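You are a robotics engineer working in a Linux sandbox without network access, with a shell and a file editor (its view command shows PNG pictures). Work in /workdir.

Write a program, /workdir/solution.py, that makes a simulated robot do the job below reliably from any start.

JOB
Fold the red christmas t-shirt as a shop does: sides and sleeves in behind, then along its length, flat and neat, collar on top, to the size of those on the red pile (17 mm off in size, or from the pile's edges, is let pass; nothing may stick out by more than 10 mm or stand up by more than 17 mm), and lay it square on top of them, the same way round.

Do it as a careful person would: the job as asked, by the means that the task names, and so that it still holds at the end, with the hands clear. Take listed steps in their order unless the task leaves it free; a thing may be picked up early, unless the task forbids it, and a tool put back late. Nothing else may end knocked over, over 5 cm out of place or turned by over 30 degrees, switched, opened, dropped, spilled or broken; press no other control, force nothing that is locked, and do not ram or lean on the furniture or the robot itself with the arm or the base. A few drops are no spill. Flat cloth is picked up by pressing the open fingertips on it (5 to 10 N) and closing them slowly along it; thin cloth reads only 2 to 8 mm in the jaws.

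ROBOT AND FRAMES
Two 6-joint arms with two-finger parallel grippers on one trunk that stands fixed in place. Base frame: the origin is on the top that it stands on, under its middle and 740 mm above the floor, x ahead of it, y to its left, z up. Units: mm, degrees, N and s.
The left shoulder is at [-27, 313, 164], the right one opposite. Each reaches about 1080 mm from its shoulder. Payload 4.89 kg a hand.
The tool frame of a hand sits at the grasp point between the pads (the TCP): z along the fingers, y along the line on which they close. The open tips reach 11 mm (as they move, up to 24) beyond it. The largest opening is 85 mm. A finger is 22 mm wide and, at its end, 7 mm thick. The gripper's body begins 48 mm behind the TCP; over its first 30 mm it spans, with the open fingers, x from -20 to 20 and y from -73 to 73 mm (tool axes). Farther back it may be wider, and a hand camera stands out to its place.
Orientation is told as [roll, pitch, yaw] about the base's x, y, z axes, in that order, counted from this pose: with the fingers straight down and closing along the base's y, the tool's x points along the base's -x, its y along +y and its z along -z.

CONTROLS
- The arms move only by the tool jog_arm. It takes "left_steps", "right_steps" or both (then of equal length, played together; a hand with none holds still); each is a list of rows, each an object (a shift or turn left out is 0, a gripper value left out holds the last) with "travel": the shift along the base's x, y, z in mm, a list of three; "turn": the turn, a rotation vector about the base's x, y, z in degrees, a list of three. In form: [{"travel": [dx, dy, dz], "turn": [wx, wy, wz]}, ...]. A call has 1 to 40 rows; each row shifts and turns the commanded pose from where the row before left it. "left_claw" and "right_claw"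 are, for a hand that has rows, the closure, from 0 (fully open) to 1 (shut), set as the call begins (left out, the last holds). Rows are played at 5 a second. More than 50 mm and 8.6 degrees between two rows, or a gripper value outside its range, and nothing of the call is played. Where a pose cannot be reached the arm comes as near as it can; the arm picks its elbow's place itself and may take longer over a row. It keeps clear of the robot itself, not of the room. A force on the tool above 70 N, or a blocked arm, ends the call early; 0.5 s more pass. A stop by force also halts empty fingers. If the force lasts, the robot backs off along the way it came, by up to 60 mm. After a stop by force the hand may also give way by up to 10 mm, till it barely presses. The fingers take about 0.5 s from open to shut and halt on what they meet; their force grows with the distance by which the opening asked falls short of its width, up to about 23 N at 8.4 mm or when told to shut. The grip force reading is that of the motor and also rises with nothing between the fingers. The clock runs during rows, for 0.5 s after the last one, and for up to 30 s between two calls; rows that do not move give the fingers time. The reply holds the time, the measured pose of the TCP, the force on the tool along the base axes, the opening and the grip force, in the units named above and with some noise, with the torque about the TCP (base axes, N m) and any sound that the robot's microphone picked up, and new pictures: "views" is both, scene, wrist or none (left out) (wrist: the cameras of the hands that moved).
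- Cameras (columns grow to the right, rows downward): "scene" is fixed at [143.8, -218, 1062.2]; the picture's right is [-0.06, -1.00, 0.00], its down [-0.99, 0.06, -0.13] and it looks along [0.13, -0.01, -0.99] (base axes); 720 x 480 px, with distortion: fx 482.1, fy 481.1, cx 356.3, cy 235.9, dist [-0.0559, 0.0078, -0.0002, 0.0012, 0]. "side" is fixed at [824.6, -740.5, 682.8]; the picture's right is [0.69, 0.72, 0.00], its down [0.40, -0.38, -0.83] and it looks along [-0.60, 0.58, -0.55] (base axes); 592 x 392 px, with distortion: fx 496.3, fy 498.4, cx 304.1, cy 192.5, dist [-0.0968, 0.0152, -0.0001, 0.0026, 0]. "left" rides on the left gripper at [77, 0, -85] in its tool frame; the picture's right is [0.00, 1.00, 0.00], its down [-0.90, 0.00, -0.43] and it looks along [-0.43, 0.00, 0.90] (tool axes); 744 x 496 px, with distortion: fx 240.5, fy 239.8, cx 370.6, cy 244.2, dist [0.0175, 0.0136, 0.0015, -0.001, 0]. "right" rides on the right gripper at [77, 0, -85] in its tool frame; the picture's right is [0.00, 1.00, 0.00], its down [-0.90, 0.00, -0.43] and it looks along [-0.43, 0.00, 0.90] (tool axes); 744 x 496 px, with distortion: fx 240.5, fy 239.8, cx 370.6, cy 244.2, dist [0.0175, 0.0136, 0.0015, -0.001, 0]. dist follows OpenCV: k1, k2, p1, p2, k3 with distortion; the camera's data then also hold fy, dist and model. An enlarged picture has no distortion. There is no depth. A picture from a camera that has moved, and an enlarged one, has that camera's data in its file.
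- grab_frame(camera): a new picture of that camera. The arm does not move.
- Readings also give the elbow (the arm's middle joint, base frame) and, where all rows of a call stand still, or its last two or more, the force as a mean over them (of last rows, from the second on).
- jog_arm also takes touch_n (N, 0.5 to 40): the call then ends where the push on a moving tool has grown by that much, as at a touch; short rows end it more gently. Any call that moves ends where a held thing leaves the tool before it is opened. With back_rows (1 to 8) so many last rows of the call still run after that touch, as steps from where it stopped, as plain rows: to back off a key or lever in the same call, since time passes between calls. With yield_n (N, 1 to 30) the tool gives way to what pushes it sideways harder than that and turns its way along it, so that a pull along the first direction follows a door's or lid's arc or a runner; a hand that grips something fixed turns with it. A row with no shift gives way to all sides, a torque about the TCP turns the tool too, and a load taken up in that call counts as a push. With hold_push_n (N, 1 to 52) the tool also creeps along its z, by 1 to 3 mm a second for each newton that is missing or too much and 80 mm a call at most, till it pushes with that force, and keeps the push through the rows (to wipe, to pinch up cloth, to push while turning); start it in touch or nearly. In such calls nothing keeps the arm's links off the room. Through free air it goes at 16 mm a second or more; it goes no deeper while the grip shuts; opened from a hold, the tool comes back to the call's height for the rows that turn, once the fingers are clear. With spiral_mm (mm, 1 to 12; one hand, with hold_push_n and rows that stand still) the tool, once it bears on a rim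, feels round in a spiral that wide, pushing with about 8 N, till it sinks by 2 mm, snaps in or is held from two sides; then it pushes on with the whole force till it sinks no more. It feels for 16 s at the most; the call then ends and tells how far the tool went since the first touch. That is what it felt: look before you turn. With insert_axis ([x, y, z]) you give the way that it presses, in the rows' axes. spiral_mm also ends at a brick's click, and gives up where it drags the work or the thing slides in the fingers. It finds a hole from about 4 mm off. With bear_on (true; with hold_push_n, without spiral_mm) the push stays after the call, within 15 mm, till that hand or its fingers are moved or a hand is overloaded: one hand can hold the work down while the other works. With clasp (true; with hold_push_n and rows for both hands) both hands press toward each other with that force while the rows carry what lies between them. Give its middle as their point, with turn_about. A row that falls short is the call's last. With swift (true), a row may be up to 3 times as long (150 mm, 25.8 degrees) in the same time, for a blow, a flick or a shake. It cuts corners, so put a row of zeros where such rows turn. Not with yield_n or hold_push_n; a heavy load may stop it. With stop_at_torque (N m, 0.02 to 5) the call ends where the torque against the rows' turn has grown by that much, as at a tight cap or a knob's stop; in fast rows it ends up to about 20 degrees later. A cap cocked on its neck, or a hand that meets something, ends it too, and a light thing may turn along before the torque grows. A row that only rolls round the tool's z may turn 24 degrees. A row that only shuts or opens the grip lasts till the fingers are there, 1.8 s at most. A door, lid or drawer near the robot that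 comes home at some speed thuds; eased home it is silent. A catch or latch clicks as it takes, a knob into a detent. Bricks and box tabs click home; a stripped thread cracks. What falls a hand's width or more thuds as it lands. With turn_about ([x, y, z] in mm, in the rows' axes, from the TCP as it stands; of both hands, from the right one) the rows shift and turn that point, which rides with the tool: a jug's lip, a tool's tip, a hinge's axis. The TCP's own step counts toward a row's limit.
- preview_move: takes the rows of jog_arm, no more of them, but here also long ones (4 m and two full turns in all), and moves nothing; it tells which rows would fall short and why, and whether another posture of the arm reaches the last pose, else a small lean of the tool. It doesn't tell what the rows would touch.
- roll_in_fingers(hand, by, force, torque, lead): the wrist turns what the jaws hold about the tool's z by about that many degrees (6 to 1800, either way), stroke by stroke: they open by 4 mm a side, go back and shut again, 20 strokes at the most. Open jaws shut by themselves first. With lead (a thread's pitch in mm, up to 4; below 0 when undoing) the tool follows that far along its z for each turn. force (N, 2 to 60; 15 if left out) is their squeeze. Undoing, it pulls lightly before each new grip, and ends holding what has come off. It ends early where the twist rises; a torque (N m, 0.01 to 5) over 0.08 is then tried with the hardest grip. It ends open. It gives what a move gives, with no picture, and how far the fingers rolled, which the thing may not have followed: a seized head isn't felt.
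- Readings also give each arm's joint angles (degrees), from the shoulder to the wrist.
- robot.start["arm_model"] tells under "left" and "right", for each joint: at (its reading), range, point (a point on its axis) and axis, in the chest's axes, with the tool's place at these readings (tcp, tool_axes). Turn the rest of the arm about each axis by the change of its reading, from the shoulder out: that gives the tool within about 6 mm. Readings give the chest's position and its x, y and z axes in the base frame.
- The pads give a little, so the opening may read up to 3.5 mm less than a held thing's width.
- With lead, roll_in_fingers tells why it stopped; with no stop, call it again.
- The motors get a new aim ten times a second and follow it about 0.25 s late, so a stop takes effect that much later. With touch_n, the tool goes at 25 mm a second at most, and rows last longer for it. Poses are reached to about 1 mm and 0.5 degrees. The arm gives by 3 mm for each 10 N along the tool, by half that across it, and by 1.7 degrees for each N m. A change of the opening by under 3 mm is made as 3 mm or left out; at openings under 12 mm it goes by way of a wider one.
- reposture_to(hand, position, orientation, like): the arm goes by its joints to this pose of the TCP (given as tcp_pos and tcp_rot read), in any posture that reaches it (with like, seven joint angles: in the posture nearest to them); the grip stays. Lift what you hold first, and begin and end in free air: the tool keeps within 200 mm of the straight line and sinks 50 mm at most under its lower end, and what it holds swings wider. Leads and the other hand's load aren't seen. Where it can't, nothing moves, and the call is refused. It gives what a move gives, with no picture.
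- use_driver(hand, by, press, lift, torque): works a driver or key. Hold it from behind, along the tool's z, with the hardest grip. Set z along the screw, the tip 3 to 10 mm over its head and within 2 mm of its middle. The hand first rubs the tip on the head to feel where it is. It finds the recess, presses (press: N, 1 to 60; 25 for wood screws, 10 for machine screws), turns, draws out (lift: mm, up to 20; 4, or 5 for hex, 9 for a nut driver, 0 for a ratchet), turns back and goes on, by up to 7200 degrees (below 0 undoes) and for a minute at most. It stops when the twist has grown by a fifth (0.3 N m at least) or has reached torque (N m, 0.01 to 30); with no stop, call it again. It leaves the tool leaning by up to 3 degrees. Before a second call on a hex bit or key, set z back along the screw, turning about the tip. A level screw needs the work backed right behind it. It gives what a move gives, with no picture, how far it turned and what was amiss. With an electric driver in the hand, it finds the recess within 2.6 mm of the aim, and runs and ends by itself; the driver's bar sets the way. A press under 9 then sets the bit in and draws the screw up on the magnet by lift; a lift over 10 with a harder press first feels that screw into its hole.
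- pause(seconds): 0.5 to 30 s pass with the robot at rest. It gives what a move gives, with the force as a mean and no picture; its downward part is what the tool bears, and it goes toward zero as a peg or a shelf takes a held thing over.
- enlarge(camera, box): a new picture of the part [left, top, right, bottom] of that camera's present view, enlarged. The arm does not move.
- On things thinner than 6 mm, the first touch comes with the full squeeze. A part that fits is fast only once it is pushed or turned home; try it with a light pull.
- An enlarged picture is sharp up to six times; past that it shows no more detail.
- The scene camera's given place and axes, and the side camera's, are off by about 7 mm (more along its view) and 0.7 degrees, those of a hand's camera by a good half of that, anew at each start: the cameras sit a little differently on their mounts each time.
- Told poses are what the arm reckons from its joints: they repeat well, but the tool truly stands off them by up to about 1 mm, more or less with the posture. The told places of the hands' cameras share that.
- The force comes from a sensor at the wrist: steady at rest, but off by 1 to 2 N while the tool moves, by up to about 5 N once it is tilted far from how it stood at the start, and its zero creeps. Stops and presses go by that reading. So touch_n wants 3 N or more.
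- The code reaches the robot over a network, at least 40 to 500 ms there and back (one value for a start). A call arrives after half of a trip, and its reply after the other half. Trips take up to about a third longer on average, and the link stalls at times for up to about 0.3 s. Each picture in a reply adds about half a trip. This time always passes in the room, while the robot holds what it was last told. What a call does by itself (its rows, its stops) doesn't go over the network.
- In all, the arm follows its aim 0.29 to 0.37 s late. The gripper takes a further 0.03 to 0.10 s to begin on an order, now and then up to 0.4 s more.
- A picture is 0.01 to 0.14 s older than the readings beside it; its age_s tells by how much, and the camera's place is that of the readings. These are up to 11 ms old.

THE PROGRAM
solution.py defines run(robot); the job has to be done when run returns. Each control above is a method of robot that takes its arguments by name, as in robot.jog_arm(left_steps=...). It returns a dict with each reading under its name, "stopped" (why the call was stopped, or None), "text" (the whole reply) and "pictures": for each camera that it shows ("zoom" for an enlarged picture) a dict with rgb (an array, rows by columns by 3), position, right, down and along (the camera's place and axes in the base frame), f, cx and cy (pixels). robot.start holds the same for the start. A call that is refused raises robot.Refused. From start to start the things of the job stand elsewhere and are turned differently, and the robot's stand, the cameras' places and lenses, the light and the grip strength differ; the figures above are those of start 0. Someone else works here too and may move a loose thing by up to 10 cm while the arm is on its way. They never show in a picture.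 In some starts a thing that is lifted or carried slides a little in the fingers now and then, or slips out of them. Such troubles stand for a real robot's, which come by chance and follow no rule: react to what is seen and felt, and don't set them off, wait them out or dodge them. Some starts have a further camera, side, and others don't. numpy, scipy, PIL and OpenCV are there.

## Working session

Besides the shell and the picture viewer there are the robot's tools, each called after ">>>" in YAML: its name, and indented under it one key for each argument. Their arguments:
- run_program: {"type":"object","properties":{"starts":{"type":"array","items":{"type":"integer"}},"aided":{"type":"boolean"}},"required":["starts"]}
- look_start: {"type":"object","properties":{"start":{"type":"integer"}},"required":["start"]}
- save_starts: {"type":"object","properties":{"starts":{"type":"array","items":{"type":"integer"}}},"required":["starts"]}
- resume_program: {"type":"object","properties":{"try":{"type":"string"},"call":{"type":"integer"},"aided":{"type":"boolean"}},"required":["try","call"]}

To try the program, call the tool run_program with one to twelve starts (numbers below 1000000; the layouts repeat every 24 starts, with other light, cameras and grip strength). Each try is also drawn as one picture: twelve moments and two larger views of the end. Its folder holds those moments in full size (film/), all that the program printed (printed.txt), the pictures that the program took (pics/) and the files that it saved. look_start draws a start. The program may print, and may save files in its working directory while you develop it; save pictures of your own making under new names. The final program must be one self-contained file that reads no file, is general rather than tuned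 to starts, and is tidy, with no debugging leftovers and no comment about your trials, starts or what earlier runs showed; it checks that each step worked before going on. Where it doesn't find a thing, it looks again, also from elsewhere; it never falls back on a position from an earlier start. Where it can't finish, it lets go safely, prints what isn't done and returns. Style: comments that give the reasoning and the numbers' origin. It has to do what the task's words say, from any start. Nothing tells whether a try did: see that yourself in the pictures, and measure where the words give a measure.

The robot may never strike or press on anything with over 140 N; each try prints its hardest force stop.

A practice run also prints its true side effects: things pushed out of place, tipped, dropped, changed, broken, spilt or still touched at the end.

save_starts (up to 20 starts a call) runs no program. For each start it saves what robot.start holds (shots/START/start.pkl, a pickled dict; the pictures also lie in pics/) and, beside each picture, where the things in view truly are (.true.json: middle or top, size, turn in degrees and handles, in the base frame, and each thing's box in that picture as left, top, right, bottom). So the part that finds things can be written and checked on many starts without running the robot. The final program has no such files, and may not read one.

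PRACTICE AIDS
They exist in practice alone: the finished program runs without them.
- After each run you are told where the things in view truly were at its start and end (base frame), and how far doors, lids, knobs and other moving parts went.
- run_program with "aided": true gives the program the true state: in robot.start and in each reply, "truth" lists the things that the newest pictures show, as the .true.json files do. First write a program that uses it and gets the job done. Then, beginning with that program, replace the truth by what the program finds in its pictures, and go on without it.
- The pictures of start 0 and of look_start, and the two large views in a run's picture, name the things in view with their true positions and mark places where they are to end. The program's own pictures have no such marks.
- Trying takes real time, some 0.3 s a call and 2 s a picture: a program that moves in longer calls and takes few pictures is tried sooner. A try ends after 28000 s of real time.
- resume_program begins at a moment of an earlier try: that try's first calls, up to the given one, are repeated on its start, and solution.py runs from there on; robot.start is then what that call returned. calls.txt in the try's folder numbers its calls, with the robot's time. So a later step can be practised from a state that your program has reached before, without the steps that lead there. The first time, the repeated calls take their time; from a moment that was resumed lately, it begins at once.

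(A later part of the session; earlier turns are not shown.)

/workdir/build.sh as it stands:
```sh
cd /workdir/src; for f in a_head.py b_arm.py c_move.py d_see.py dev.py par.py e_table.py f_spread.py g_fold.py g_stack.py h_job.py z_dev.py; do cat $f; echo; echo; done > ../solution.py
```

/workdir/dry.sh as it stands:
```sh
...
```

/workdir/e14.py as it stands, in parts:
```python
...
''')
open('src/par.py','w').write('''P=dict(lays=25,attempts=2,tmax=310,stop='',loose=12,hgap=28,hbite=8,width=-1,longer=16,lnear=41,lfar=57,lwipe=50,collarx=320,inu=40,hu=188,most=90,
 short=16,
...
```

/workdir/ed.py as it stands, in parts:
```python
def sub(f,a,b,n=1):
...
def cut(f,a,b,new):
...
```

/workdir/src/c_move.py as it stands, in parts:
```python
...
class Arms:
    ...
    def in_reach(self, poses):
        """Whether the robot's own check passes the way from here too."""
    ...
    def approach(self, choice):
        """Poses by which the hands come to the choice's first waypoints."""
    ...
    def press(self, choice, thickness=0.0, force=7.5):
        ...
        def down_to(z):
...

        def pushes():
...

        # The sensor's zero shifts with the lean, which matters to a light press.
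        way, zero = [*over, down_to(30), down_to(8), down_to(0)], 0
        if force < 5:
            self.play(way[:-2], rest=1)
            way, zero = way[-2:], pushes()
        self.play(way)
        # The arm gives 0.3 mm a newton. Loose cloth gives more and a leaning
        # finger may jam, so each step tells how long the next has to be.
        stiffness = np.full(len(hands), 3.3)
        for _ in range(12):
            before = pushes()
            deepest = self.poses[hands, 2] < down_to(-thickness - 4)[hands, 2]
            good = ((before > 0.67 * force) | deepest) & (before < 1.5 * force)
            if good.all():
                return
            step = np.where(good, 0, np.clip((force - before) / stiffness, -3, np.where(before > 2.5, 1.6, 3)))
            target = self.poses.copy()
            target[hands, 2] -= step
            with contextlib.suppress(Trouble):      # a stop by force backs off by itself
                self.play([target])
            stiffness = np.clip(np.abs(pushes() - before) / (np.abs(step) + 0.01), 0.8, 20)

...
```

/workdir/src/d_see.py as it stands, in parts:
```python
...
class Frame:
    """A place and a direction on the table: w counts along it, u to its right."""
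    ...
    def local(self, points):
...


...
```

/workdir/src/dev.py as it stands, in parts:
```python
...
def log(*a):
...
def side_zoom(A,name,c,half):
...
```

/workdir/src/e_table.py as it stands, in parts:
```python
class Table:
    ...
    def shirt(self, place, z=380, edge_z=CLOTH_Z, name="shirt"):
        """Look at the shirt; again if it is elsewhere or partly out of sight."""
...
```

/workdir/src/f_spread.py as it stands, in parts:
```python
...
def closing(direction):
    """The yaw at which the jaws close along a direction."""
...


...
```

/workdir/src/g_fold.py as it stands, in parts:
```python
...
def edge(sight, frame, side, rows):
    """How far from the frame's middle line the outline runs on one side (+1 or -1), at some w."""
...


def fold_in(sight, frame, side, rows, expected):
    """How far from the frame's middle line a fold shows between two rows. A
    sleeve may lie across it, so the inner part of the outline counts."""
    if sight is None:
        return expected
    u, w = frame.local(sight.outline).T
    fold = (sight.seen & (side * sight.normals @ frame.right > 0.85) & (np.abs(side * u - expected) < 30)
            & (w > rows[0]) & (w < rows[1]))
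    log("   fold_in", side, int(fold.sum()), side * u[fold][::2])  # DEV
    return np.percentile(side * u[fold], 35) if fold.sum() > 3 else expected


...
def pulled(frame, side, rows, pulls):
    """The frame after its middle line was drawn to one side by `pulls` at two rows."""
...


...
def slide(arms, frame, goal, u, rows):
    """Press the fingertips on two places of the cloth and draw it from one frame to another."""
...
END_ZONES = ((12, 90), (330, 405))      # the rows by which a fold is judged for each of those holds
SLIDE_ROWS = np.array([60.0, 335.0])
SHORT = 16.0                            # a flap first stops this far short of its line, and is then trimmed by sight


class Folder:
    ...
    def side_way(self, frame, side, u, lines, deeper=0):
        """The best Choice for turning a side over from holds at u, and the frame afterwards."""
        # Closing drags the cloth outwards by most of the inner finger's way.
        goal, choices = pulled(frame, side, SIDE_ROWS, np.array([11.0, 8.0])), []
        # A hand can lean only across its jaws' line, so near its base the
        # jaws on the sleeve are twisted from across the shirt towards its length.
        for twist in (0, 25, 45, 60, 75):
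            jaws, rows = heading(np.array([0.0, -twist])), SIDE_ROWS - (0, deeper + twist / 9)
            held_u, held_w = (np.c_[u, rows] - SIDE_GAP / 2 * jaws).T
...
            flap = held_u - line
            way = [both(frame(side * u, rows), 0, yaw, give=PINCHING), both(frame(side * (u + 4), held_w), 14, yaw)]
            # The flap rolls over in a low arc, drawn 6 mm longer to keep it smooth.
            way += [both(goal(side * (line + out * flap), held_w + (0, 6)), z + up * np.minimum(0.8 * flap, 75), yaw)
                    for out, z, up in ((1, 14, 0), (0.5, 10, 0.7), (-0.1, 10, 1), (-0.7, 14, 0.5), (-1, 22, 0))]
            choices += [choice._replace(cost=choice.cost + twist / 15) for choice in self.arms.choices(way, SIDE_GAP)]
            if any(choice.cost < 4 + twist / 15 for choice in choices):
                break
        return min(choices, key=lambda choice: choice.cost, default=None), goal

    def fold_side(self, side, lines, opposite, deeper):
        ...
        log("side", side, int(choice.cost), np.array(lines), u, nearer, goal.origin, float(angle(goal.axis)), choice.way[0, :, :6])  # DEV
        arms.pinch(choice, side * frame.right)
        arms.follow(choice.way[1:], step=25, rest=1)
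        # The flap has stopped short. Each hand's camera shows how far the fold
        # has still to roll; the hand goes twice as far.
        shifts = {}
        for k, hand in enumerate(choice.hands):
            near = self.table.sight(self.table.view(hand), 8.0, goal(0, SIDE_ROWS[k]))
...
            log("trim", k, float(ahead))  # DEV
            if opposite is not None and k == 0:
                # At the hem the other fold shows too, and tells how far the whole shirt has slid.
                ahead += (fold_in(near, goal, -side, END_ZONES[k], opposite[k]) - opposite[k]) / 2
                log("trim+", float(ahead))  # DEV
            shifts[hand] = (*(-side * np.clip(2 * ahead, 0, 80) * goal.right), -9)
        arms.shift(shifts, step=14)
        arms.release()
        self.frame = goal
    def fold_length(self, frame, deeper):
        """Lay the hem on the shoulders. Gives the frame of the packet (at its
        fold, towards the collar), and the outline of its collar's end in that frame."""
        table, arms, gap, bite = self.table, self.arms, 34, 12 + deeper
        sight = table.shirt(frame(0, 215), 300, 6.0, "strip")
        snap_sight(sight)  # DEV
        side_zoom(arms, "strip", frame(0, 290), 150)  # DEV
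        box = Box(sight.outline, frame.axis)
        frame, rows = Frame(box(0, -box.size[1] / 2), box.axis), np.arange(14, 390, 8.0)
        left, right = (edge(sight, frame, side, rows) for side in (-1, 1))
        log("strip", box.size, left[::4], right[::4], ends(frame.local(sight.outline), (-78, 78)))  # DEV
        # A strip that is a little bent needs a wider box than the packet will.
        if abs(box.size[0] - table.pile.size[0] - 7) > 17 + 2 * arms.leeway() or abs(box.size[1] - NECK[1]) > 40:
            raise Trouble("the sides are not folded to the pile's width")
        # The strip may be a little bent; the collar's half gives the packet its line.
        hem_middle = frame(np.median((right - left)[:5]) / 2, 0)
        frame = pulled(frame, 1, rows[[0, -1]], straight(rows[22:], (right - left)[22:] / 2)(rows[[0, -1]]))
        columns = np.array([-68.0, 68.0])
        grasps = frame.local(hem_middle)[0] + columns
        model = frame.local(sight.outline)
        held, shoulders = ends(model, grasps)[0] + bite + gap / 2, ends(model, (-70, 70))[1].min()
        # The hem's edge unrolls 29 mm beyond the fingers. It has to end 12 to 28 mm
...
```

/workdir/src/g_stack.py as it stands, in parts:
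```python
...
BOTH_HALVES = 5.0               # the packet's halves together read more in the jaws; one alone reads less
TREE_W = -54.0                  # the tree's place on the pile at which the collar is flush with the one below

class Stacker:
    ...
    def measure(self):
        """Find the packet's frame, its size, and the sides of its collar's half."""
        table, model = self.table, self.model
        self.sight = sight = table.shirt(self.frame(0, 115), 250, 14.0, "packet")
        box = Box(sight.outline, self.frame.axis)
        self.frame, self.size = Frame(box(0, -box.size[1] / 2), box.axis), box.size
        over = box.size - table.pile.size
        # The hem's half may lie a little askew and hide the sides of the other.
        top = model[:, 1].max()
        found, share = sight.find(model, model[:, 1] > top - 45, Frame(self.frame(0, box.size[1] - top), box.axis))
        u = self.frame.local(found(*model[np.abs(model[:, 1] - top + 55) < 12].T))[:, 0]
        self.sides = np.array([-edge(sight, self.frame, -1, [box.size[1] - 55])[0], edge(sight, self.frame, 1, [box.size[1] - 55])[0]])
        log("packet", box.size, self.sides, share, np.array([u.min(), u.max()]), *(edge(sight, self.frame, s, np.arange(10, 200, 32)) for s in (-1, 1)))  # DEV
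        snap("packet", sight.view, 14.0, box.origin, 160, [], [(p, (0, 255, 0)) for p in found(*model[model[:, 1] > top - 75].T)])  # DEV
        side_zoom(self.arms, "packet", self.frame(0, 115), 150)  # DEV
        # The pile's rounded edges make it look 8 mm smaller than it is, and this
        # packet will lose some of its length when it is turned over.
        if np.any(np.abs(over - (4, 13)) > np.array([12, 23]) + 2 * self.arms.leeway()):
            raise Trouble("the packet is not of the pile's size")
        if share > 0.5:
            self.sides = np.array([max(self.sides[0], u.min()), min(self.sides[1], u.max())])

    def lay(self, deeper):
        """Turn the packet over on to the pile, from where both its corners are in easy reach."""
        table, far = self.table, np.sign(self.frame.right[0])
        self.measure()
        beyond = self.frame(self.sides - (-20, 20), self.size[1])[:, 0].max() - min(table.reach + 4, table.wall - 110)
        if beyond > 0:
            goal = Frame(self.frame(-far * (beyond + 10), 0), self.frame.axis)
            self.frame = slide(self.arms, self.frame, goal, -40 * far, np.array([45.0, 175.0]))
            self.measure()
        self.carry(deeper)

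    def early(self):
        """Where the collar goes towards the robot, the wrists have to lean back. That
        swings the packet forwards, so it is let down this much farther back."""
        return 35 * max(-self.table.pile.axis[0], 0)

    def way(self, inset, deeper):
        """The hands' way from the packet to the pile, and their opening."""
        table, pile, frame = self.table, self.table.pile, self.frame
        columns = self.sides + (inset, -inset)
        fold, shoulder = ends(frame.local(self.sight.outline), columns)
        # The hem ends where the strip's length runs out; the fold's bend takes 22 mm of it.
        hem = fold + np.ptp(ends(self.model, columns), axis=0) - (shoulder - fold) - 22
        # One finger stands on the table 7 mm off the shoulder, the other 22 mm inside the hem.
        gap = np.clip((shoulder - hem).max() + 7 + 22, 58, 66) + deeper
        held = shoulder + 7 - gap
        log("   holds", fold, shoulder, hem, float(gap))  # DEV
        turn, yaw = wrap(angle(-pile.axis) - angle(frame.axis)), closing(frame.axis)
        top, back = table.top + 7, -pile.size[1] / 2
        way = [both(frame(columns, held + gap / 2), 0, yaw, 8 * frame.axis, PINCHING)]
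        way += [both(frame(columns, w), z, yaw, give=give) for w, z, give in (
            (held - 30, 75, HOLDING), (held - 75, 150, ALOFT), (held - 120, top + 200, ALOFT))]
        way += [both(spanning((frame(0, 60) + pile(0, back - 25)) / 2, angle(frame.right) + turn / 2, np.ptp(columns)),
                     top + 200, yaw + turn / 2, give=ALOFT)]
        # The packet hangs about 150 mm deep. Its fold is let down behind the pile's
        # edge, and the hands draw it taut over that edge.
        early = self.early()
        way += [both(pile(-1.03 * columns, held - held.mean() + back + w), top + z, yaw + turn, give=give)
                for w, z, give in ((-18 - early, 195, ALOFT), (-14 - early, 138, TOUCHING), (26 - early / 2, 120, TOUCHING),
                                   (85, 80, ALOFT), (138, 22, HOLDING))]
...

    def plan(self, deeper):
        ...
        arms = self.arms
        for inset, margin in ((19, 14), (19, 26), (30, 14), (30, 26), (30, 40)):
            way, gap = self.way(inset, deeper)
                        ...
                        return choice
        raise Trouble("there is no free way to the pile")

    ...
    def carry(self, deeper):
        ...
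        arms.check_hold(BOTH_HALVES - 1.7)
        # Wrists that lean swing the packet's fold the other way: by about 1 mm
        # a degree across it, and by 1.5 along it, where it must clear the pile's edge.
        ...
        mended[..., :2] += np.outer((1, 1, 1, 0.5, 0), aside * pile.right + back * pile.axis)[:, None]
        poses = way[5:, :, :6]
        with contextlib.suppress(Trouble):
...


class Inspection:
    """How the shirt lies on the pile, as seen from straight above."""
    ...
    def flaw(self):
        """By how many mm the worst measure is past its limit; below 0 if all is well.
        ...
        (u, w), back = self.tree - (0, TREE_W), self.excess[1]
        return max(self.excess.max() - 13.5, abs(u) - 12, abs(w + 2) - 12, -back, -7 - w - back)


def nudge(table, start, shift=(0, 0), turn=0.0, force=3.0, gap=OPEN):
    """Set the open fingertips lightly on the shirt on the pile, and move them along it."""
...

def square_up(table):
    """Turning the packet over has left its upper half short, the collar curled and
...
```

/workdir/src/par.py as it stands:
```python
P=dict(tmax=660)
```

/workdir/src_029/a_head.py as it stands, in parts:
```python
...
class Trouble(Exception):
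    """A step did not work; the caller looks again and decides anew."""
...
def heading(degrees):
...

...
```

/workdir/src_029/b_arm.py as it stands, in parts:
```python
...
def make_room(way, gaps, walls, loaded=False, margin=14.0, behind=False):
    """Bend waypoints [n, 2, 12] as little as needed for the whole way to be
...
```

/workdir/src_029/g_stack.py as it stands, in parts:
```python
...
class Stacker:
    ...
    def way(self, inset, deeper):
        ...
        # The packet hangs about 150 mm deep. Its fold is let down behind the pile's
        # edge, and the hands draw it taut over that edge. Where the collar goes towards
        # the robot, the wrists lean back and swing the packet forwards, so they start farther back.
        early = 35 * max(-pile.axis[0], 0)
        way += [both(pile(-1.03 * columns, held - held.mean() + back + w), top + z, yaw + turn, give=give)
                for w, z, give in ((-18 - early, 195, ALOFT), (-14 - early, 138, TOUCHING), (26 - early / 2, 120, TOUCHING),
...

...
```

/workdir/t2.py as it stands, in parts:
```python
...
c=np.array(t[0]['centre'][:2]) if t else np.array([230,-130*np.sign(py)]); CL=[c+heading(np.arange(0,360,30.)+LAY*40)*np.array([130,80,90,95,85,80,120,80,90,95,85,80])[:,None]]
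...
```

```bash
cd /workdir && cp -r src src_030 && python3 - <<'E'
from ed import *
cut('c_move.py','''        stiffness = np.full(len(hands), 3.3)''','''            target = self.poses.copy()
            target[hands, 2] -= step''','''        # Fingers that splay may hide the push, so they go no deeper than 12 N would take.
        stiffness, floor = np.full(len(hands), 3.3), down_to(-thickness - 3.6)[hands, 2]
        for _ in range(12):
            before, depth_left = pushes(), self.poses[hands, 2] - floor
            good = ((before > 0.67 * force) | (depth_left < 0.3)) & (before < 1.5 * force)
            if good.all():
                return
            longest = np.minimum(np.where(before > 2.5, 1.6, 3), depth_left)
            step = np.where(good, 0, np.clip((force - before) / stiffness, -3, longest))
''')
# ---- side folds
sub('g_fold.py','''SHORT = 16.0                            # a flap first stops this far short of its line, and is then trimmed by sight
''','''SHORT = np.array([20.0, 17.0])          # a flap first stops this far short of its line, and is then trimmed by sight
''')
sub('g_fold.py','''            yaw, line = closing(frame(side * jaws[:, 0], jaws[:, 1]) - frame.origin), lines + SHORT
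''','''            # Twisted jaws roll the fold farther in, by about 0.45 mm a degree.
            yaw, line = closing(frame(side * jaws[:, 0], jaws[:, 1]) - frame.origin), lines + SHORT + (0, 0.45 * twist)
''')
sub('g_fold.py','''            ahead = fold_in(near, goal, side, END_ZONES[k], lines[k] + SHORT) - lines[k]
''','''            # Where the fingers hide it, it has come nearer to them than expected.
            ahead = fold_in(near, goal, side, END_ZONES[k], lines[k] + SHORT[k] - 7) - lines[k]
''')
sub('g_fold.py','(np.abs(side * u - expected) < 30)','(np.abs(side * u - expected) < 36)')
sub('g_fold.py','''    return np.percentile(side * u[fold], 35) if fold.sum() > 3 else expected
''','''    return np.percentile(np.r_[side * u[fold], [expected] * (fold.sum() < 3)], 35)
''')
sub('g_fold.py','''        sight = table.shirt(frame(0, 215), 300, 6.0, "strip")
''','''        sight = table.shirt(frame(0, 215), 300, 6.0, "strip")
        # Cloth that hangs over the table's edge would slip off once the strip is drawn along.
        w = frame.local(sight.outline)[:, 1]
        beyond = np.array([sight.outline[half, 0].max(initial=0) for half in (w < 200, w > 200)]) - table.end
        log("beyond", beyond)  # DEV
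        if beyond.max() > 4:
            goal = pulled(frame, -self.far, SLIDE_ROWS, np.clip(beyond + 15, 15, 45))
            frame = slide(arms, frame, goal, -self.far * 30, SLIDE_ROWS - (0, 45))
            sight = table.shirt(frame(0, 215), 300, 6.0, "strip")
''')
# ---- stack
cut('g_stack.py',"        # The pile's rounded edges make it","    def lay(self",'''        if share > 0.5:
            self.sides = np.array([max(self.sides[0], u.min()), min(self.sides[1], u.max())])
        # The pile's rounded edges make it look 8 mm smaller than it is, and this
        # packet will lose some of its length when it is turned over.
        leeway = 2 * self.arms.leeway()
        if np.any(np.abs(over - (4, 13)) > np.array([12, 23]) + leeway) or np.ptp(self.sides) < box.size[0] - 35 - leeway:
            raise Trouble("the packet is not of the pile's size")

''')
cut('g_stack.py','    def early(self):','    def way(self, inset','')
sub('g_stack.py','''        # edge, and the hands draw it taut over that edge.
        early = self.early()
''','''        # edge, and the hands draw it taut over that edge. Where the collar goes towards
        # the robot, the wrists lean back and swing the packet forwards, so they start farther back.
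        early = 35 * max(-pile.axis[0], 0)
''')
cut('g_stack.py','        # Wrists that lean swing the packet','        poses = way[5:, :, :6]','''        # Wrists that lean across the packet swing its fold aside, by about 1 mm a degree.
        pinches = heading(way[7, :, 3])
        aside = np.mean((pinches @ pile.right) * (pinches * way[7, :, 4:6]).sum(1))
        log("aside", float(aside))  # DEV
        mended = way[5:].copy()
        mended[..., :2] += np.outer((1, 1, 1, 0.5, 0), aside * pile.right)[:, None]
''')
cut('g_stack.py','        for inset, margin in ((19, 14)','        raise Trouble("there is no free way to the pile")','''        for inset, margin in ((19, 14), (30, 14), (19, 26), (30, 26), (30, 40)):
            way, gap = self.way(inset, deeper)
            choices = [c for behind in (False, True) for c in arms.choices(way, gap, None, True, margin, behind)]
            for choice, more in itertools.product(sorted(choices, key=lambda c: c.cost)[:2], (0, 8, 18)):
                if more:
                    choice.way[..., :6] = make_room(choice.way, [gap, gap], arms.walls, False, margin + more)[0]
                with contextlib.suppress(Trouble):
                    if arms.in_reach([*arms.approach(choice), *choice.way[1:, :, :6]]):
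                        log("carry", inset, margin, more, int(choice.cost), *[f.local(f.origin + choice.way[k, :, 4:6]).round().astype(int).tolist() for k, f in ((0, Frame((0, 0), -self.frame.axis)), (6, self.table.pile), (7, self.table.pile), (8, self.table.pile), (9, self.table.pile))], choice.way[6:8, :, 3].ravel())  # DEV
                        return choice
''')
sub('g_stack.py','TREE_W = -54.0 ','TREE_W = -57.0 ')
sub('g_stack.py','''        return max(self.excess.max() - 13.5, abs(u) - 12, abs(w + 2) - 12, -back, -7 - w - back)''','''        return max(self.excess.max() - 14, abs(u) - 13, abs(w) - 12, -back, -6 - w - back)''')
cut('g_stack.py','def square_up(table)',None,'''def next_pull(seen, slack):
    """The pull that the shirt on the pile needs most, as nudge takes it; or None
    if it lies within `slack` mm of where it should."""
    if seen.tree is None:
        return None
    (u, w), (left, back, right, _) = seen.tree - (0, TREE_W), seen.excess
    # A side that sticks out counts too, as the tree may be a little off the packet's middle.
    sides = max(right - 6, 0) - max(left - 6, 0)
    u = max(u, sides, key=abs) if u * sides > 0 else u + sides
    # The fold rolls along with the upper half, and can't be drawn back once it is out of sight.
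    ahead = min(-w, 2.5 * back) if w > -12 else -w
    # Cloth follows only a pull, so it is taken at the end towards which it has to go.
    # It follows by half of the way or more, so it is brought up in several pulls.
    if ahead > 20 or (ahead > slack and abs(u) < slack + 2):
        return (0, seen.tree[1] + 105), (0, min(5 + 1.15 * ahead, 45)), 0
    if abs(u) >= slack + 2 or w > slack + 5:
        return seen.tree - (0, 15), (np.clip(-1.8 * u, -28, 28), -(w + 6) * (w > slack)), -0.4 * u
    return None


def square_up(table):
    """Turning the packet over has left its upper half short, the collar curled and
    the fold puffed up. Open fingertips put that right; gives the last Inspection."""
    seen = Inspection(table)
    for pulls, slack in ((6, 4), (3, 7)):
        for _ in range(pulls):
            pull = next_pull(seen, slack)
            if pull is None:
                break
            nudge(table, *pull)
            seen = Inspection(table)
        if seen.tree is None:
            break
        # The fold is patted down at its sides and in its middle.
        nudge(table, (0, -85), force=4.5)
        nudge(table, (0, -82), force=7.0, gap=30)
        seen = Inspection(table)
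        if seen.flaw() < 0 or next_pull(seen, 7) is None:
            break
    side_zoom(table.arms, "final", (*table.pile.origin, 50), 150)  # DEV
    log("RESULT", float(seen.flaw()))  # DEV
    return seen
''')
open('src/par.py','w').write('P=dict(tmax=570)\n')
E
sh build.sh; sh dry.sh 16 4 8 10; grep -hE "^(beyond|drag|RESULT)" /tmp/f_start4/log.txt | cut -c1-100
```

```text
16 t 311.4 13.9 cost [0, 0, 0, 6] TROUBLE can't multiply sequence by non-int of type 'numpy.bool' ['persist:1508', 'g:31', 'fold_side:1659', 'fo TROUBLE can't multiply sequence by non-int of type 'numpy.bool' ['persist:1508', 'g:31', 'fold_side:1659', 'fo TROUBLE can't multiply sequence by non-int of type 'numpy.bool' ['persist:1508', 'g:31', 'fold_side:1659', 'fo TROUBLE can't multiply sequence b
EXC Traceback (most recent call last):
  File "<string>", line 1992, in work
  File "<string>", line 1977, in attempt
  File "<string>", line 1539, in fold_sides
  File "<string>", line 1508, in persist
  File "/workdir/t2.py", line 31, in g
  File "<string>", line 1659, in fold_side
  File "<string>", line 1458, in fold_in
TypeError: can't multiply sequence by non-int of type 'numpy.bool'
4 t 330.6 22.7 cost [2, 0, 0, 21, 6] TROUBLE can't multiply sequence by non-int of type 'numpy.bool' ['persist:1508', 'g:31', 'fold_side:1659', 'fo TROUBLE can't multiply sequence by non-int of type 'numpy.bool' ['persist:1508', 'g:31', 'fold_side:1659', 'fo TROUBLE can't multiply sequence by non-int of type 'numpy.bool' ['persist:1508', 'g:31', 'fold_side:1659', 'fo TROUBLE can't multiply sequenc
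EXC Traceback (most recent call last):
  File "<string>", line 1992, in work
  File "<string>", line 1977, in attempt
  File "<string>", line 1539, in fold_sides
  File "<string>", line 1508, in persist
  File "/workdir/t2.py", line 31, in g
  File "<string>", line 1659, in fold_side
  File "<string>", line 1458, in fold_in
TypeError: can't multiply sequence by non-int of type 'numpy.bool'
8 t 300.8 13.5 cost [4, 0, 0, 8] TROUBLE can't multiply sequence by non-int of type 'numpy.bool' ['persist:1508', 'g:31', 'fold_side:1659', 'fo TROUBLE can't multiply sequence by non-int of type 'numpy.bool' ['persist:1508', 'g:31', 'fold_side:1659', 'fo TROUBLE can't multiply sequence by non-int of type 'numpy.bool' ['persist:1508', 'g:31', 'fold_side:1659', 'fo TROUBLE can't multiply sequence by
EXC Traceback (most recent call last):
  File "<string>", line 1992, in work
  File "<string>", line 1977, in attempt
  File "<string>", line 1539, in fold_sides
  File "<string>", line 1508, in persist
  File "/workdir/t2.py", line 31, in g
  File "<string>", line 1659, in fold_side
  File "<string>", line 1458, in fold_in
TypeError: can't multiply sequence by non-int of type 'numpy.bool'
10 t 338.2 16.3 cost [1, 0, 0, 12, 0] TROUBLE can't multiply sequence by non-int of type 'numpy.bool' ['persist:1508', 'g:31', 'fold_side:1659', 'fo TROUBLE can't multiply sequence by non-int of type 'numpy.bool' ['persist:1508', 'g:31', 'fold_side:1659', 'fo TROUBLE can't multiply sequence by non-int of type 'numpy.bool' ['persist:1508', 'g:31', 'fold_side:1659', 'fo TROUBLE can't multiply sequen
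EXC Traceback (most recent call last):
  File "<string>", line 1992, in work
  File "<string>", line 1977, in attempt
  File "<string>", line 1539, in fold_sides
  File "<string>", line 1508, in persist
  File "/workdir/t2.py", line 31, in g
  File "<string>", line 1659, in fold_side
  File "<string>", line 1458, in fold_in
TypeError: can't multiply sequence by non-int of type 'numpy.bool'
```

```bash
cd /workdir && grep -n "fold.sum() < 3" src/g_fold.py && wc -l src/*.py && cat build.sh dry.sh
```

```text
20:    return np.percentile(np.r_[side * u[fold], [expected] * (fold.sum() < 3)], 35)
    50 src/a_head.py
   205 src/b_arm.py
   315 src/c_move.py
   322 src/d_see.py
    57 src/dev.py
   174 src/e_table.py
   298 src/f_spread.py
   298 src/g_fold.py
   224 src/g_stack.py
    54 src/h_job.py
     1 src/par.py
     7 src/z_dev.py
  2005 total
cd /workdir/src; for f in a_head.py b_arm.py c_move.py d_see.py dev.py par.py e_table.py f_spread.py g_fold.py g_stack.py h_job.py z_dev.py; do cat $f; echo; echo; done > ../solution.py
for k in "$@"; do echo $k; done | OMP_NUM_THREADS=1 xargs -P2 -I{} python3 t2.py {} 2>&1 | grep -E "^(    . carry|[0-9]+ t|EXC|Trou|  File|[A-Za-z]+Error)" | cut -c1-400
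```

```bash
cd /workdir && cat src/g_fold.py
```

```text
# ---------------------------------------------------------------------------
# Folding
# ---------------------------------------------------------------------------

def edge(sight, frame, side, rows):
    """How far from the frame's middle line the outline runs on one side (+1 or -1), at some w."""
    u, w = frame.local(sight.outline).T
    return np.array([np.max(side * u[np.abs(w - row) < 4], initial=0) for row in rows])


def fold_in(sight, frame, side, rows, expected):
    """How far from the frame's middle line a fold shows between two rows. A
    sleeve may lie across it, so the inner part of the outline counts."""
    if sight is None:
        return expected
    u, w = frame.local(sight.outline).T
    fold = (sight.seen & (side * sight.normals @ frame.right > 0.85) & (np.abs(side * u - expected) < 36)
            & (w > rows[0]) & (w < rows[1]))
    log("   fold_in", side, int(fold.sum()), side * u[fold][::2])  # DEV
    return np.percentile(np.r_[side * u[fold], [expected] * (fold.sum() < 3)], 35)


def ends(outline, columns):
    """The least and the greatest w of an outline, at some u."""
    u, w = outline.T
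    crossings = [w[np.abs(u - column) < 6] for column in columns]
    if min(map(len, crossings)) < 2:
        raise Trouble("the shirt has an odd shape")
    return np.array([(some.min(), some.max()) for some in crossings]).T


def straight(rows, values):
    """The straight line through most of the values, as a function of w."""
    slope, offset = stats.theilslopes(values, rows, method="joint")[:2]
    return lambda w: offset + slope * np.asarray(w, float)


def pulled(frame, side, rows, pulls):
    """The frame after its middle line was drawn to one side by `pulls` at two rows."""
    first, second = frame(side * pulls, rows)
    axis = unit(second - first)
    return Frame(first - rows[0] * axis, axis)


def drag(arms, choice, thickness, force):
    """Press on the cloth at the choice's first waypoints and take it along to its last."""
    arms.press(choice, thickness, force)
    last = choice.way[-1].copy()
    for h in choice.hands:
        last[h, 2] = arms.poses[h, 2] + lowest(last[h], choice.gap) - lowest(arms.poses[h], choice.gap)
    try:
        arms.move({h: [last[h]] for h in choice.hands}, step=16)
    finally:
        arms.shift({h: (0, 0, 50) for h in choice.hands})


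def slide(arms, frame, goal, u, rows):
    """Press the fingertips on two places of the cloth and draw it from one frame to another."""
    yaw, turn = closing(frame.axis), wrap(angle(goal.axis) - angle(frame.axis))
    log("slide", (goal(u, rows) - frame(u, rows)).ravel(), np.array(u, float))  # DEV
    drag(arms, arms.choose([both(frame(u, rows), 0, yaw, give=SLIDING),
                            both(goal(u, rows), 0, yaw + turn, give=SLIDING)], 22), 1, 6.0)
    return goal


def persist(step, *args):
    """Repeat a step, each time with a deeper bite, while the fingers miss the cloth."""
    for deeper in (0, 4, 8):
        try:
            return step(*args, deeper)
        except Missed as why:
            print("Trying again:", why)
            log("TROUBLE", why, traceback.extract_tb(why.__traceback__)[1:][-4:])  # DEV
    raise Trouble("the cloth can't be caught")


# A side is held at the hem's corner and on the sleeve's upper edge, 26 mm beyond
# the trunk's width: the rest of the sleeve then hangs down outside and comes to
# lie on the flap, short of the fold.
SIDE_HOLDS = np.array([[HEM_CORNER[0] - 11, 10.0], [188.0, 355.5]])
SIDE_ROWS, SIDE_GAP = SIDE_HOLDS[:, 1], 30.0
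END_ZONES = ((12, 90), (330, 405))      # the rows by which a fold is judged for each of those holds
SLIDE_ROWS = np.array([60.0, 335.0])
SHORT = np.array([20.0, 17.0])          # a flap first stops this far short of its line, and is then trimmed by sight


class Folder:
    """Folds the shirt that lies face down. The table is too narrow for both
    its sides to be in reach at once, so it is slid to and fro."""

    def __init__(self, table, sight):
        self.table, self.arms, self.sight, self.frame = table, table.arms, sight, sight.frame
        self.far = int(np.sign(sight.frame.right[0]))

    def fold_sides(self):
        """The far side comes first: hanging over the table's edge, it would
        draw the shirt after it. Gives the frame of the strip that is left."""
        width = self.table.pile.size[0] - 1
        self.slide_in()
        # Once let go, a fold eases outwards by 3 mm; over the other sleeve, by 10.
        persist(self.fold_side, self.far, np.full(2, width / 2 - 3), None)
        self.look_again(-self.far)
        if np.abs(self.far_fold() - width / 2).max() > 25:
            raise Trouble("the first fold lies too far from its line")
        self.slide_out()
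        first = self.far_fold()
        log("first", first)  # DEV
        persist(self.fold_side, -self.far, width - first - (2, 10), first)
        return self.frame

    def far_fold(self):
        return np.array([np.percentile(edge(self.sight, self.frame, self.far, np.arange(*zone, 8.0)), 70)
                         for zone in END_ZONES])

    def look_again(self, side):
        """Find the shirt near where it is expected, by one half of its trunk."""
        expected = self.frame
        self.sight = sight = self.table.shirt(expected(side * 30, 215), 340, name="half")
        half = (PATTERN[:, 0] * side > -60) & (PATTERN[:, 1] < 220)
        sight.fit((-np.inf, self.table.end), [expected])
        if sight.agreement(half) < 0.3:
            sight.fit((-np.inf, self.table.end), [expected] + [
                guess for guess in sight.guesses() if guess.axis @ expected.axis > 0.9
                and length(guess.origin - expected.origin) < 150])
        if sight.agreement(half) < 0.3:
            raise Trouble("the shirt does not lie flat any more")
        self.frame = sight.frame
        log("half", sight.frame.local(expected.origin), float(wrap(angle(sight.frame.axis) - angle(expected.axis))), edge(sight, sight.frame, -side, np.arange(10, 400, 32)))  # DEV

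    def slide_in(self):
        """Draw the flat shirt towards the robot, while its far side is out of reach."""
        for slack in (8, 20, 20):
            beyond = self.frame(self.far * SIDE_HOLDS[:, 0], SIDE_ROWS)[:, 0] - self.table.reach
            if beyond.max() < slack:
                return
            goal = pulled(self.frame, -self.far, SIDE_ROWS, np.maximum(beyond + 8, 0))
            self.frame = slide(self.arms, self.frame, goal, -self.far * 40, SLIDE_ROWS)
            self.look_again(self.far)

    def elbow_room(self, frame):
        """How well a hand reaches the near sleeve of a shirt that lies there. It has to lean by
        20 degrees at 165 mm from its base; by more straight ahead of it, or beside the robot."""
        hold = frame(*(SIDE_HOLDS[1] * (-self.far, 1)))
        return (length(hold - self.table.place(*BASES[0, :2]))
                - 0.3 * max(abs(hold[1]) - 360, 0) - 0.35 * max(170 - hold[0], 0))

    def roomier(self, frame):
        """The nearest frame in which the near sleeve is in easy reach: farther out,
        then nearer to the pile. The far fold stays on the table, or its flap would fall open."""
        table, rows = self.table, np.array([0.0, 410.0])
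        now, most = frame(0, rows), min(table.end - 90, table.wall - 135)
        for x in np.r_[np.arange(now[1, 0] - 40, most, 10), most]:
            xs = np.minimum(np.maximum((x, x + 40), now[:, 0]), most)
            frame = Frame((xs[0], now[0, 1]), table.place(xs[1] - xs[0], rows[1]))
            if self.elbow_room(frame) > 200:
                break
        for _ in range(8):
            nearer = Frame(frame(0, -5), frame.axis)
            if self.elbow_room(frame) > 200 or table.pile.distance(nearer(-self.far * np.arange(-90, 161, 10.0), 0)).min() < 30:
                break
            frame = nearer
        return frame

    def slide_out(self):
        """Draw the half-folded shirt away from the robot, till its near side is in reach."""
        for enough, least in ((180, 10), (160, 22), (160, 22)):
            frame, goal = self.frame, self.roomier(self.frame)
            if self.elbow_room(frame) > enough or self.elbow_room(goal) < self.elbow_room(frame) + least:
                return
            u = np.minimum(self.table.reach - 8 - goal(0, SLIDE_ROWS)[:, 0], 60)
            self.frame = slide(self.arms, frame, goal, self.far * u, SLIDE_ROWS)
            self.look_again(-self.far)

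    def side_way(self, frame, side, u, lines, deeper=0):
        """The best Choice for turning a side over from holds at u, and the frame afterwards."""
        # Closing drags the cloth outwards by most of the inner finger's way.
        goal, choices = pulled(frame, side, SIDE_ROWS, np.array([11.0, 8.0])), []
        # A hand can lean only across its jaws' line, so near its base the
        # jaws on the sleeve are twisted from across the shirt towards its length.
        for twist in (0, 25, 45, 60, 75):
            jaws, rows = heading(np.array([0.0, -twist])), SIDE_ROWS - (0, deeper + twist / 9)
            held_u, held_w = (np.c_[u, rows] - SIDE_GAP / 2 * jaws).T
            # Twisted jaws roll the fold farther in, by about 0.45 mm a degree.
            yaw, line = closing(frame(side * jaws[:, 0], jaws[:, 1]) - frame.origin), lines + SHORT + (0, 0.45 * twist)
            flap = held_u - line
            way = [both(frame(side * u, rows), 0, yaw, give=PINCHING), both(frame(side * (u + 4), held_w), 14, yaw)]
            # The flap rolls over in a low arc, drawn 6 mm longer to keep it smooth.
            way += [both(goal(side * (line + out * flap), held_w + (0, 6)), z + up * np.minimum(0.8 * flap, 75), yaw)
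                    for out, z, up in ((1, 14, 0), (0.5, 10, 0.7), (-0.1, 10, 1), (-0.7, 14, 0.5), (-1, 22, 0))]
            choices += [choice._replace(cost=choice.cost + twist / 15) for choice in self.arms.choices(way, SIDE_GAP)]
            if any(choice.cost < 4 + twist / 15 for choice in choices):
                break
        return min(choices, key=lambda choice: choice.cost, default=None), goal

    def fold_side(self, side, lines, opposite, deeper):
        """Turn one side over, so that the fold's outside comes to u = lines;
        `opposite` is where the other side's fold runs, if there is one."""
        if deeper:
            self.look_again(side)
        arms, sight, frame = self.arms, self.sight, self.frame
        u = np.array([np.median(edge(sight, frame, side, row + np.array([-6, 2, 10]))) for row in SIDE_ROWS]) - 11
        u = np.minimum(u - (deeper, 0), (np.inf, SIDE_HOLDS[1, 0]))
        u -= np.maximum(frame(side * u, SIDE_ROWS)[:, 0] - (self.table.end - 20), 0)
        if np.any(u < lines + 30):
            raise Trouble("a side of the shirt does not lie flat")
        for nearer in (0, 12, 24):
            choice, goal = self.side_way(frame, side, u - (0, nearer), lines, deeper)
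            if choice:
                break
        else:
            raise Trouble("a side of the shirt is out of reach")
        log("side", side, int(choice.cost), np.array(lines), u, nearer, goal.origin, float(angle(goal.axis)), choice.way[0, :, :6])  # DEV
        arms.pinch(choice, side * frame.right)
        arms.follow(choice.way[1:], step=25, rest=1)
        # The flap has stopped short. Each hand's camera shows how far the fold
        # has still to roll; the hand goes twice as far.
        shifts = {}
        for k, hand in enumerate(choice.hands):
            near = self.table.sight(self.table.view(hand), 8.0, goal(0, SIDE_ROWS[k]))
            # Where the fingers hide it, it has come nearer to them than expected.
            ahead = fold_in(near, goal, side, END_ZONES[k], lines[k] + SHORT[k] - 7) - lines[k]
            log("trim", k, float(ahead))  # DEV
            if opposite is not None and k == 0:
                # At the hem the other fold shows too, and tells how far the whole shirt has slid.
                ahead += (fold_in(near, goal, -side, END_ZONES[k], opposite[k]) - opposite[k]) / 2
                log("trim+", float(ahead))  # DEV
            shifts[hand] = (*(-side * np.clip(2 * ahead, 0, 80) * goal.right), -9)
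        arms.shift(shifts, step=14)
        arms.release()
        self.frame = goal

    def fold_length(self, frame, deeper):
        """Lay the hem on the shoulders. Gives the frame of the packet (at its
        fold, towards the collar), and the outline of its collar's end in that frame."""
        table, arms, gap, bite = self.table, self.arms, 34, 12 + deeper
        sight = table.shirt(frame(0, 215), 300, 6.0, "strip")
        # Cloth that hangs over the table's edge would slip off once the strip is drawn along.
        w = frame.local(sight.outline)[:, 1]
        beyond = np.array([sight.outline[half, 0].max(initial=0) for half in (w < 200, w > 200)]) - table.end
        log("beyond", beyond)  # DEV
        if beyond.max() > 4:
            goal = pulled(frame, -self.far, SLIDE_ROWS, np.clip(beyond + 15, 15, 45))
            frame = slide(arms, frame, goal, -self.far * 30, SLIDE_ROWS - (0, 45))
            sight = table.shirt(frame(0, 215), 300, 6.0, "strip")
        snap_sight(sight)  # DEV
        side_zoom(arms, "strip", frame(0, 290), 150)  # DEV
        box = Box(sight.outline, frame.axis)
        frame, rows = Frame(box(0, -box.size[1] / 2), box.axis), np.arange(14, 390, 8.0)
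        left, right = (edge(sight, frame, side, rows) for side in (-1, 1))
        log("strip", box.size, left[::4], right[::4], ends(frame.local(sight.outline), (-78, 78)))  # DEV
        # A strip that is a little bent needs a wider box than the packet will.
        if abs(box.size[0] - table.pile.size[0] - 7) > 17 + 2 * arms.leeway() or abs(box.size[1] - NECK[1]) > 40:
            raise Trouble("the sides are not folded to the pile's width")
        # The strip may be a little bent; the collar's half gives the packet its line.
        hem_middle = frame(np.median((right - left)[:5]) / 2, 0)
        frame = pulled(frame, 1, rows[[0, -1]], straight(rows[22:], (right - left)[22:] / 2)(rows[[0, -1]]))
        columns = np.array([-68.0, 68.0])
        grasps = frame.local(hem_middle)[0] + columns
        model = frame.local(sight.outline)
        held, shoulders = ends(model, grasps)[0] + bite + gap / 2, ends(model, (-70, 70))[1].min()
        # The hem's edge unrolls 29 mm beyond the fingers. It has to end 12 to 28 mm
        # short of the shoulders, for a pinch there to catch both halves; within
        # that, the fold goes where the packet gets the pile's length in the end.
        landing = 2 * (model[:, 1].max() - table.pile.size[1] - 16) - held.mean()
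        landing = np.clip(landing, shoulders - 29 - 28, shoulders - 29 - 12)
        line = (held.mean() + landing) / 2
        flap = line - held
        # Drawn towards the pile's side, the collar comes away from the arm's base.
        # The first 25 mm of that only take up slack.
        pull = min(table.side * frame(0, shoulders)[1] - 235, table.side * frame(0, line)[1] - table.border - 55)
        pull = max(pull + 25, gap / 2 + 8)
        low, yaw = table.top + 30 if pull > 40 else 25, closing(frame.axis)

        def arc(goal, points):
            return [both(goal(1.03 * columns, line + out * flap), z, yaw) for out, z in points]

        goal, descent = Frame(frame(0, -pull), frame.axis), ((0.8, 65), (1, 20))
        choice = arms.choose([both(frame(grasps, held - gap / 2), 0, yaw, give=PINCHING),
                              both(frame(grasps, held - gap / 2 + 4), low, yaw)]
                             + arc(goal, ((-1 + 0.002 * low, low), (-0.4, 115), (0.3, 115), *descent)), gap)
        arms.pinch(choice, -frame.axis, 2)
        arms.follow(choice.way[1:-2], step=30, rest=1)
        # Half way over, a hand's camera shows where the pull has left the collar.
        last, part, best = choice.way[-2:].copy(), model[:, 1] > shoulders - 90, 0.45
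        for hand in (int(table.side < 0), int(table.side > 0)):
            collar = table.sight(table.view(hand), 6.0, goal(0, 370))
            found, share = collar.find(model, part, goal) if collar else (goal, 0)
            if collar: snap("arc", collar.view, 6.0, goal(0, 300), 200, [goal(*model.T)], [(p, (0, 255, 0)) for p in found(*model[part].T)])  # DEV
            log("arc", pull, landing, shoulders, share, goal.local(found(0, 400)), float(wrap(angle(found.axis) - angle(goal.axis))))  # DEV
            if share > best:
                best, better = share, found
            if best > 0.7:
                break
        if best > 0.45:
            last[..., :2], goal = better(*np.moveaxis(goal.local(last[..., :2]), -1, 0)), better
        arms.follow(last, step=30)
        arms.release(50 * goal.axis)
        return Frame(goal(0, line), goal.axis), model - (0, line)
```

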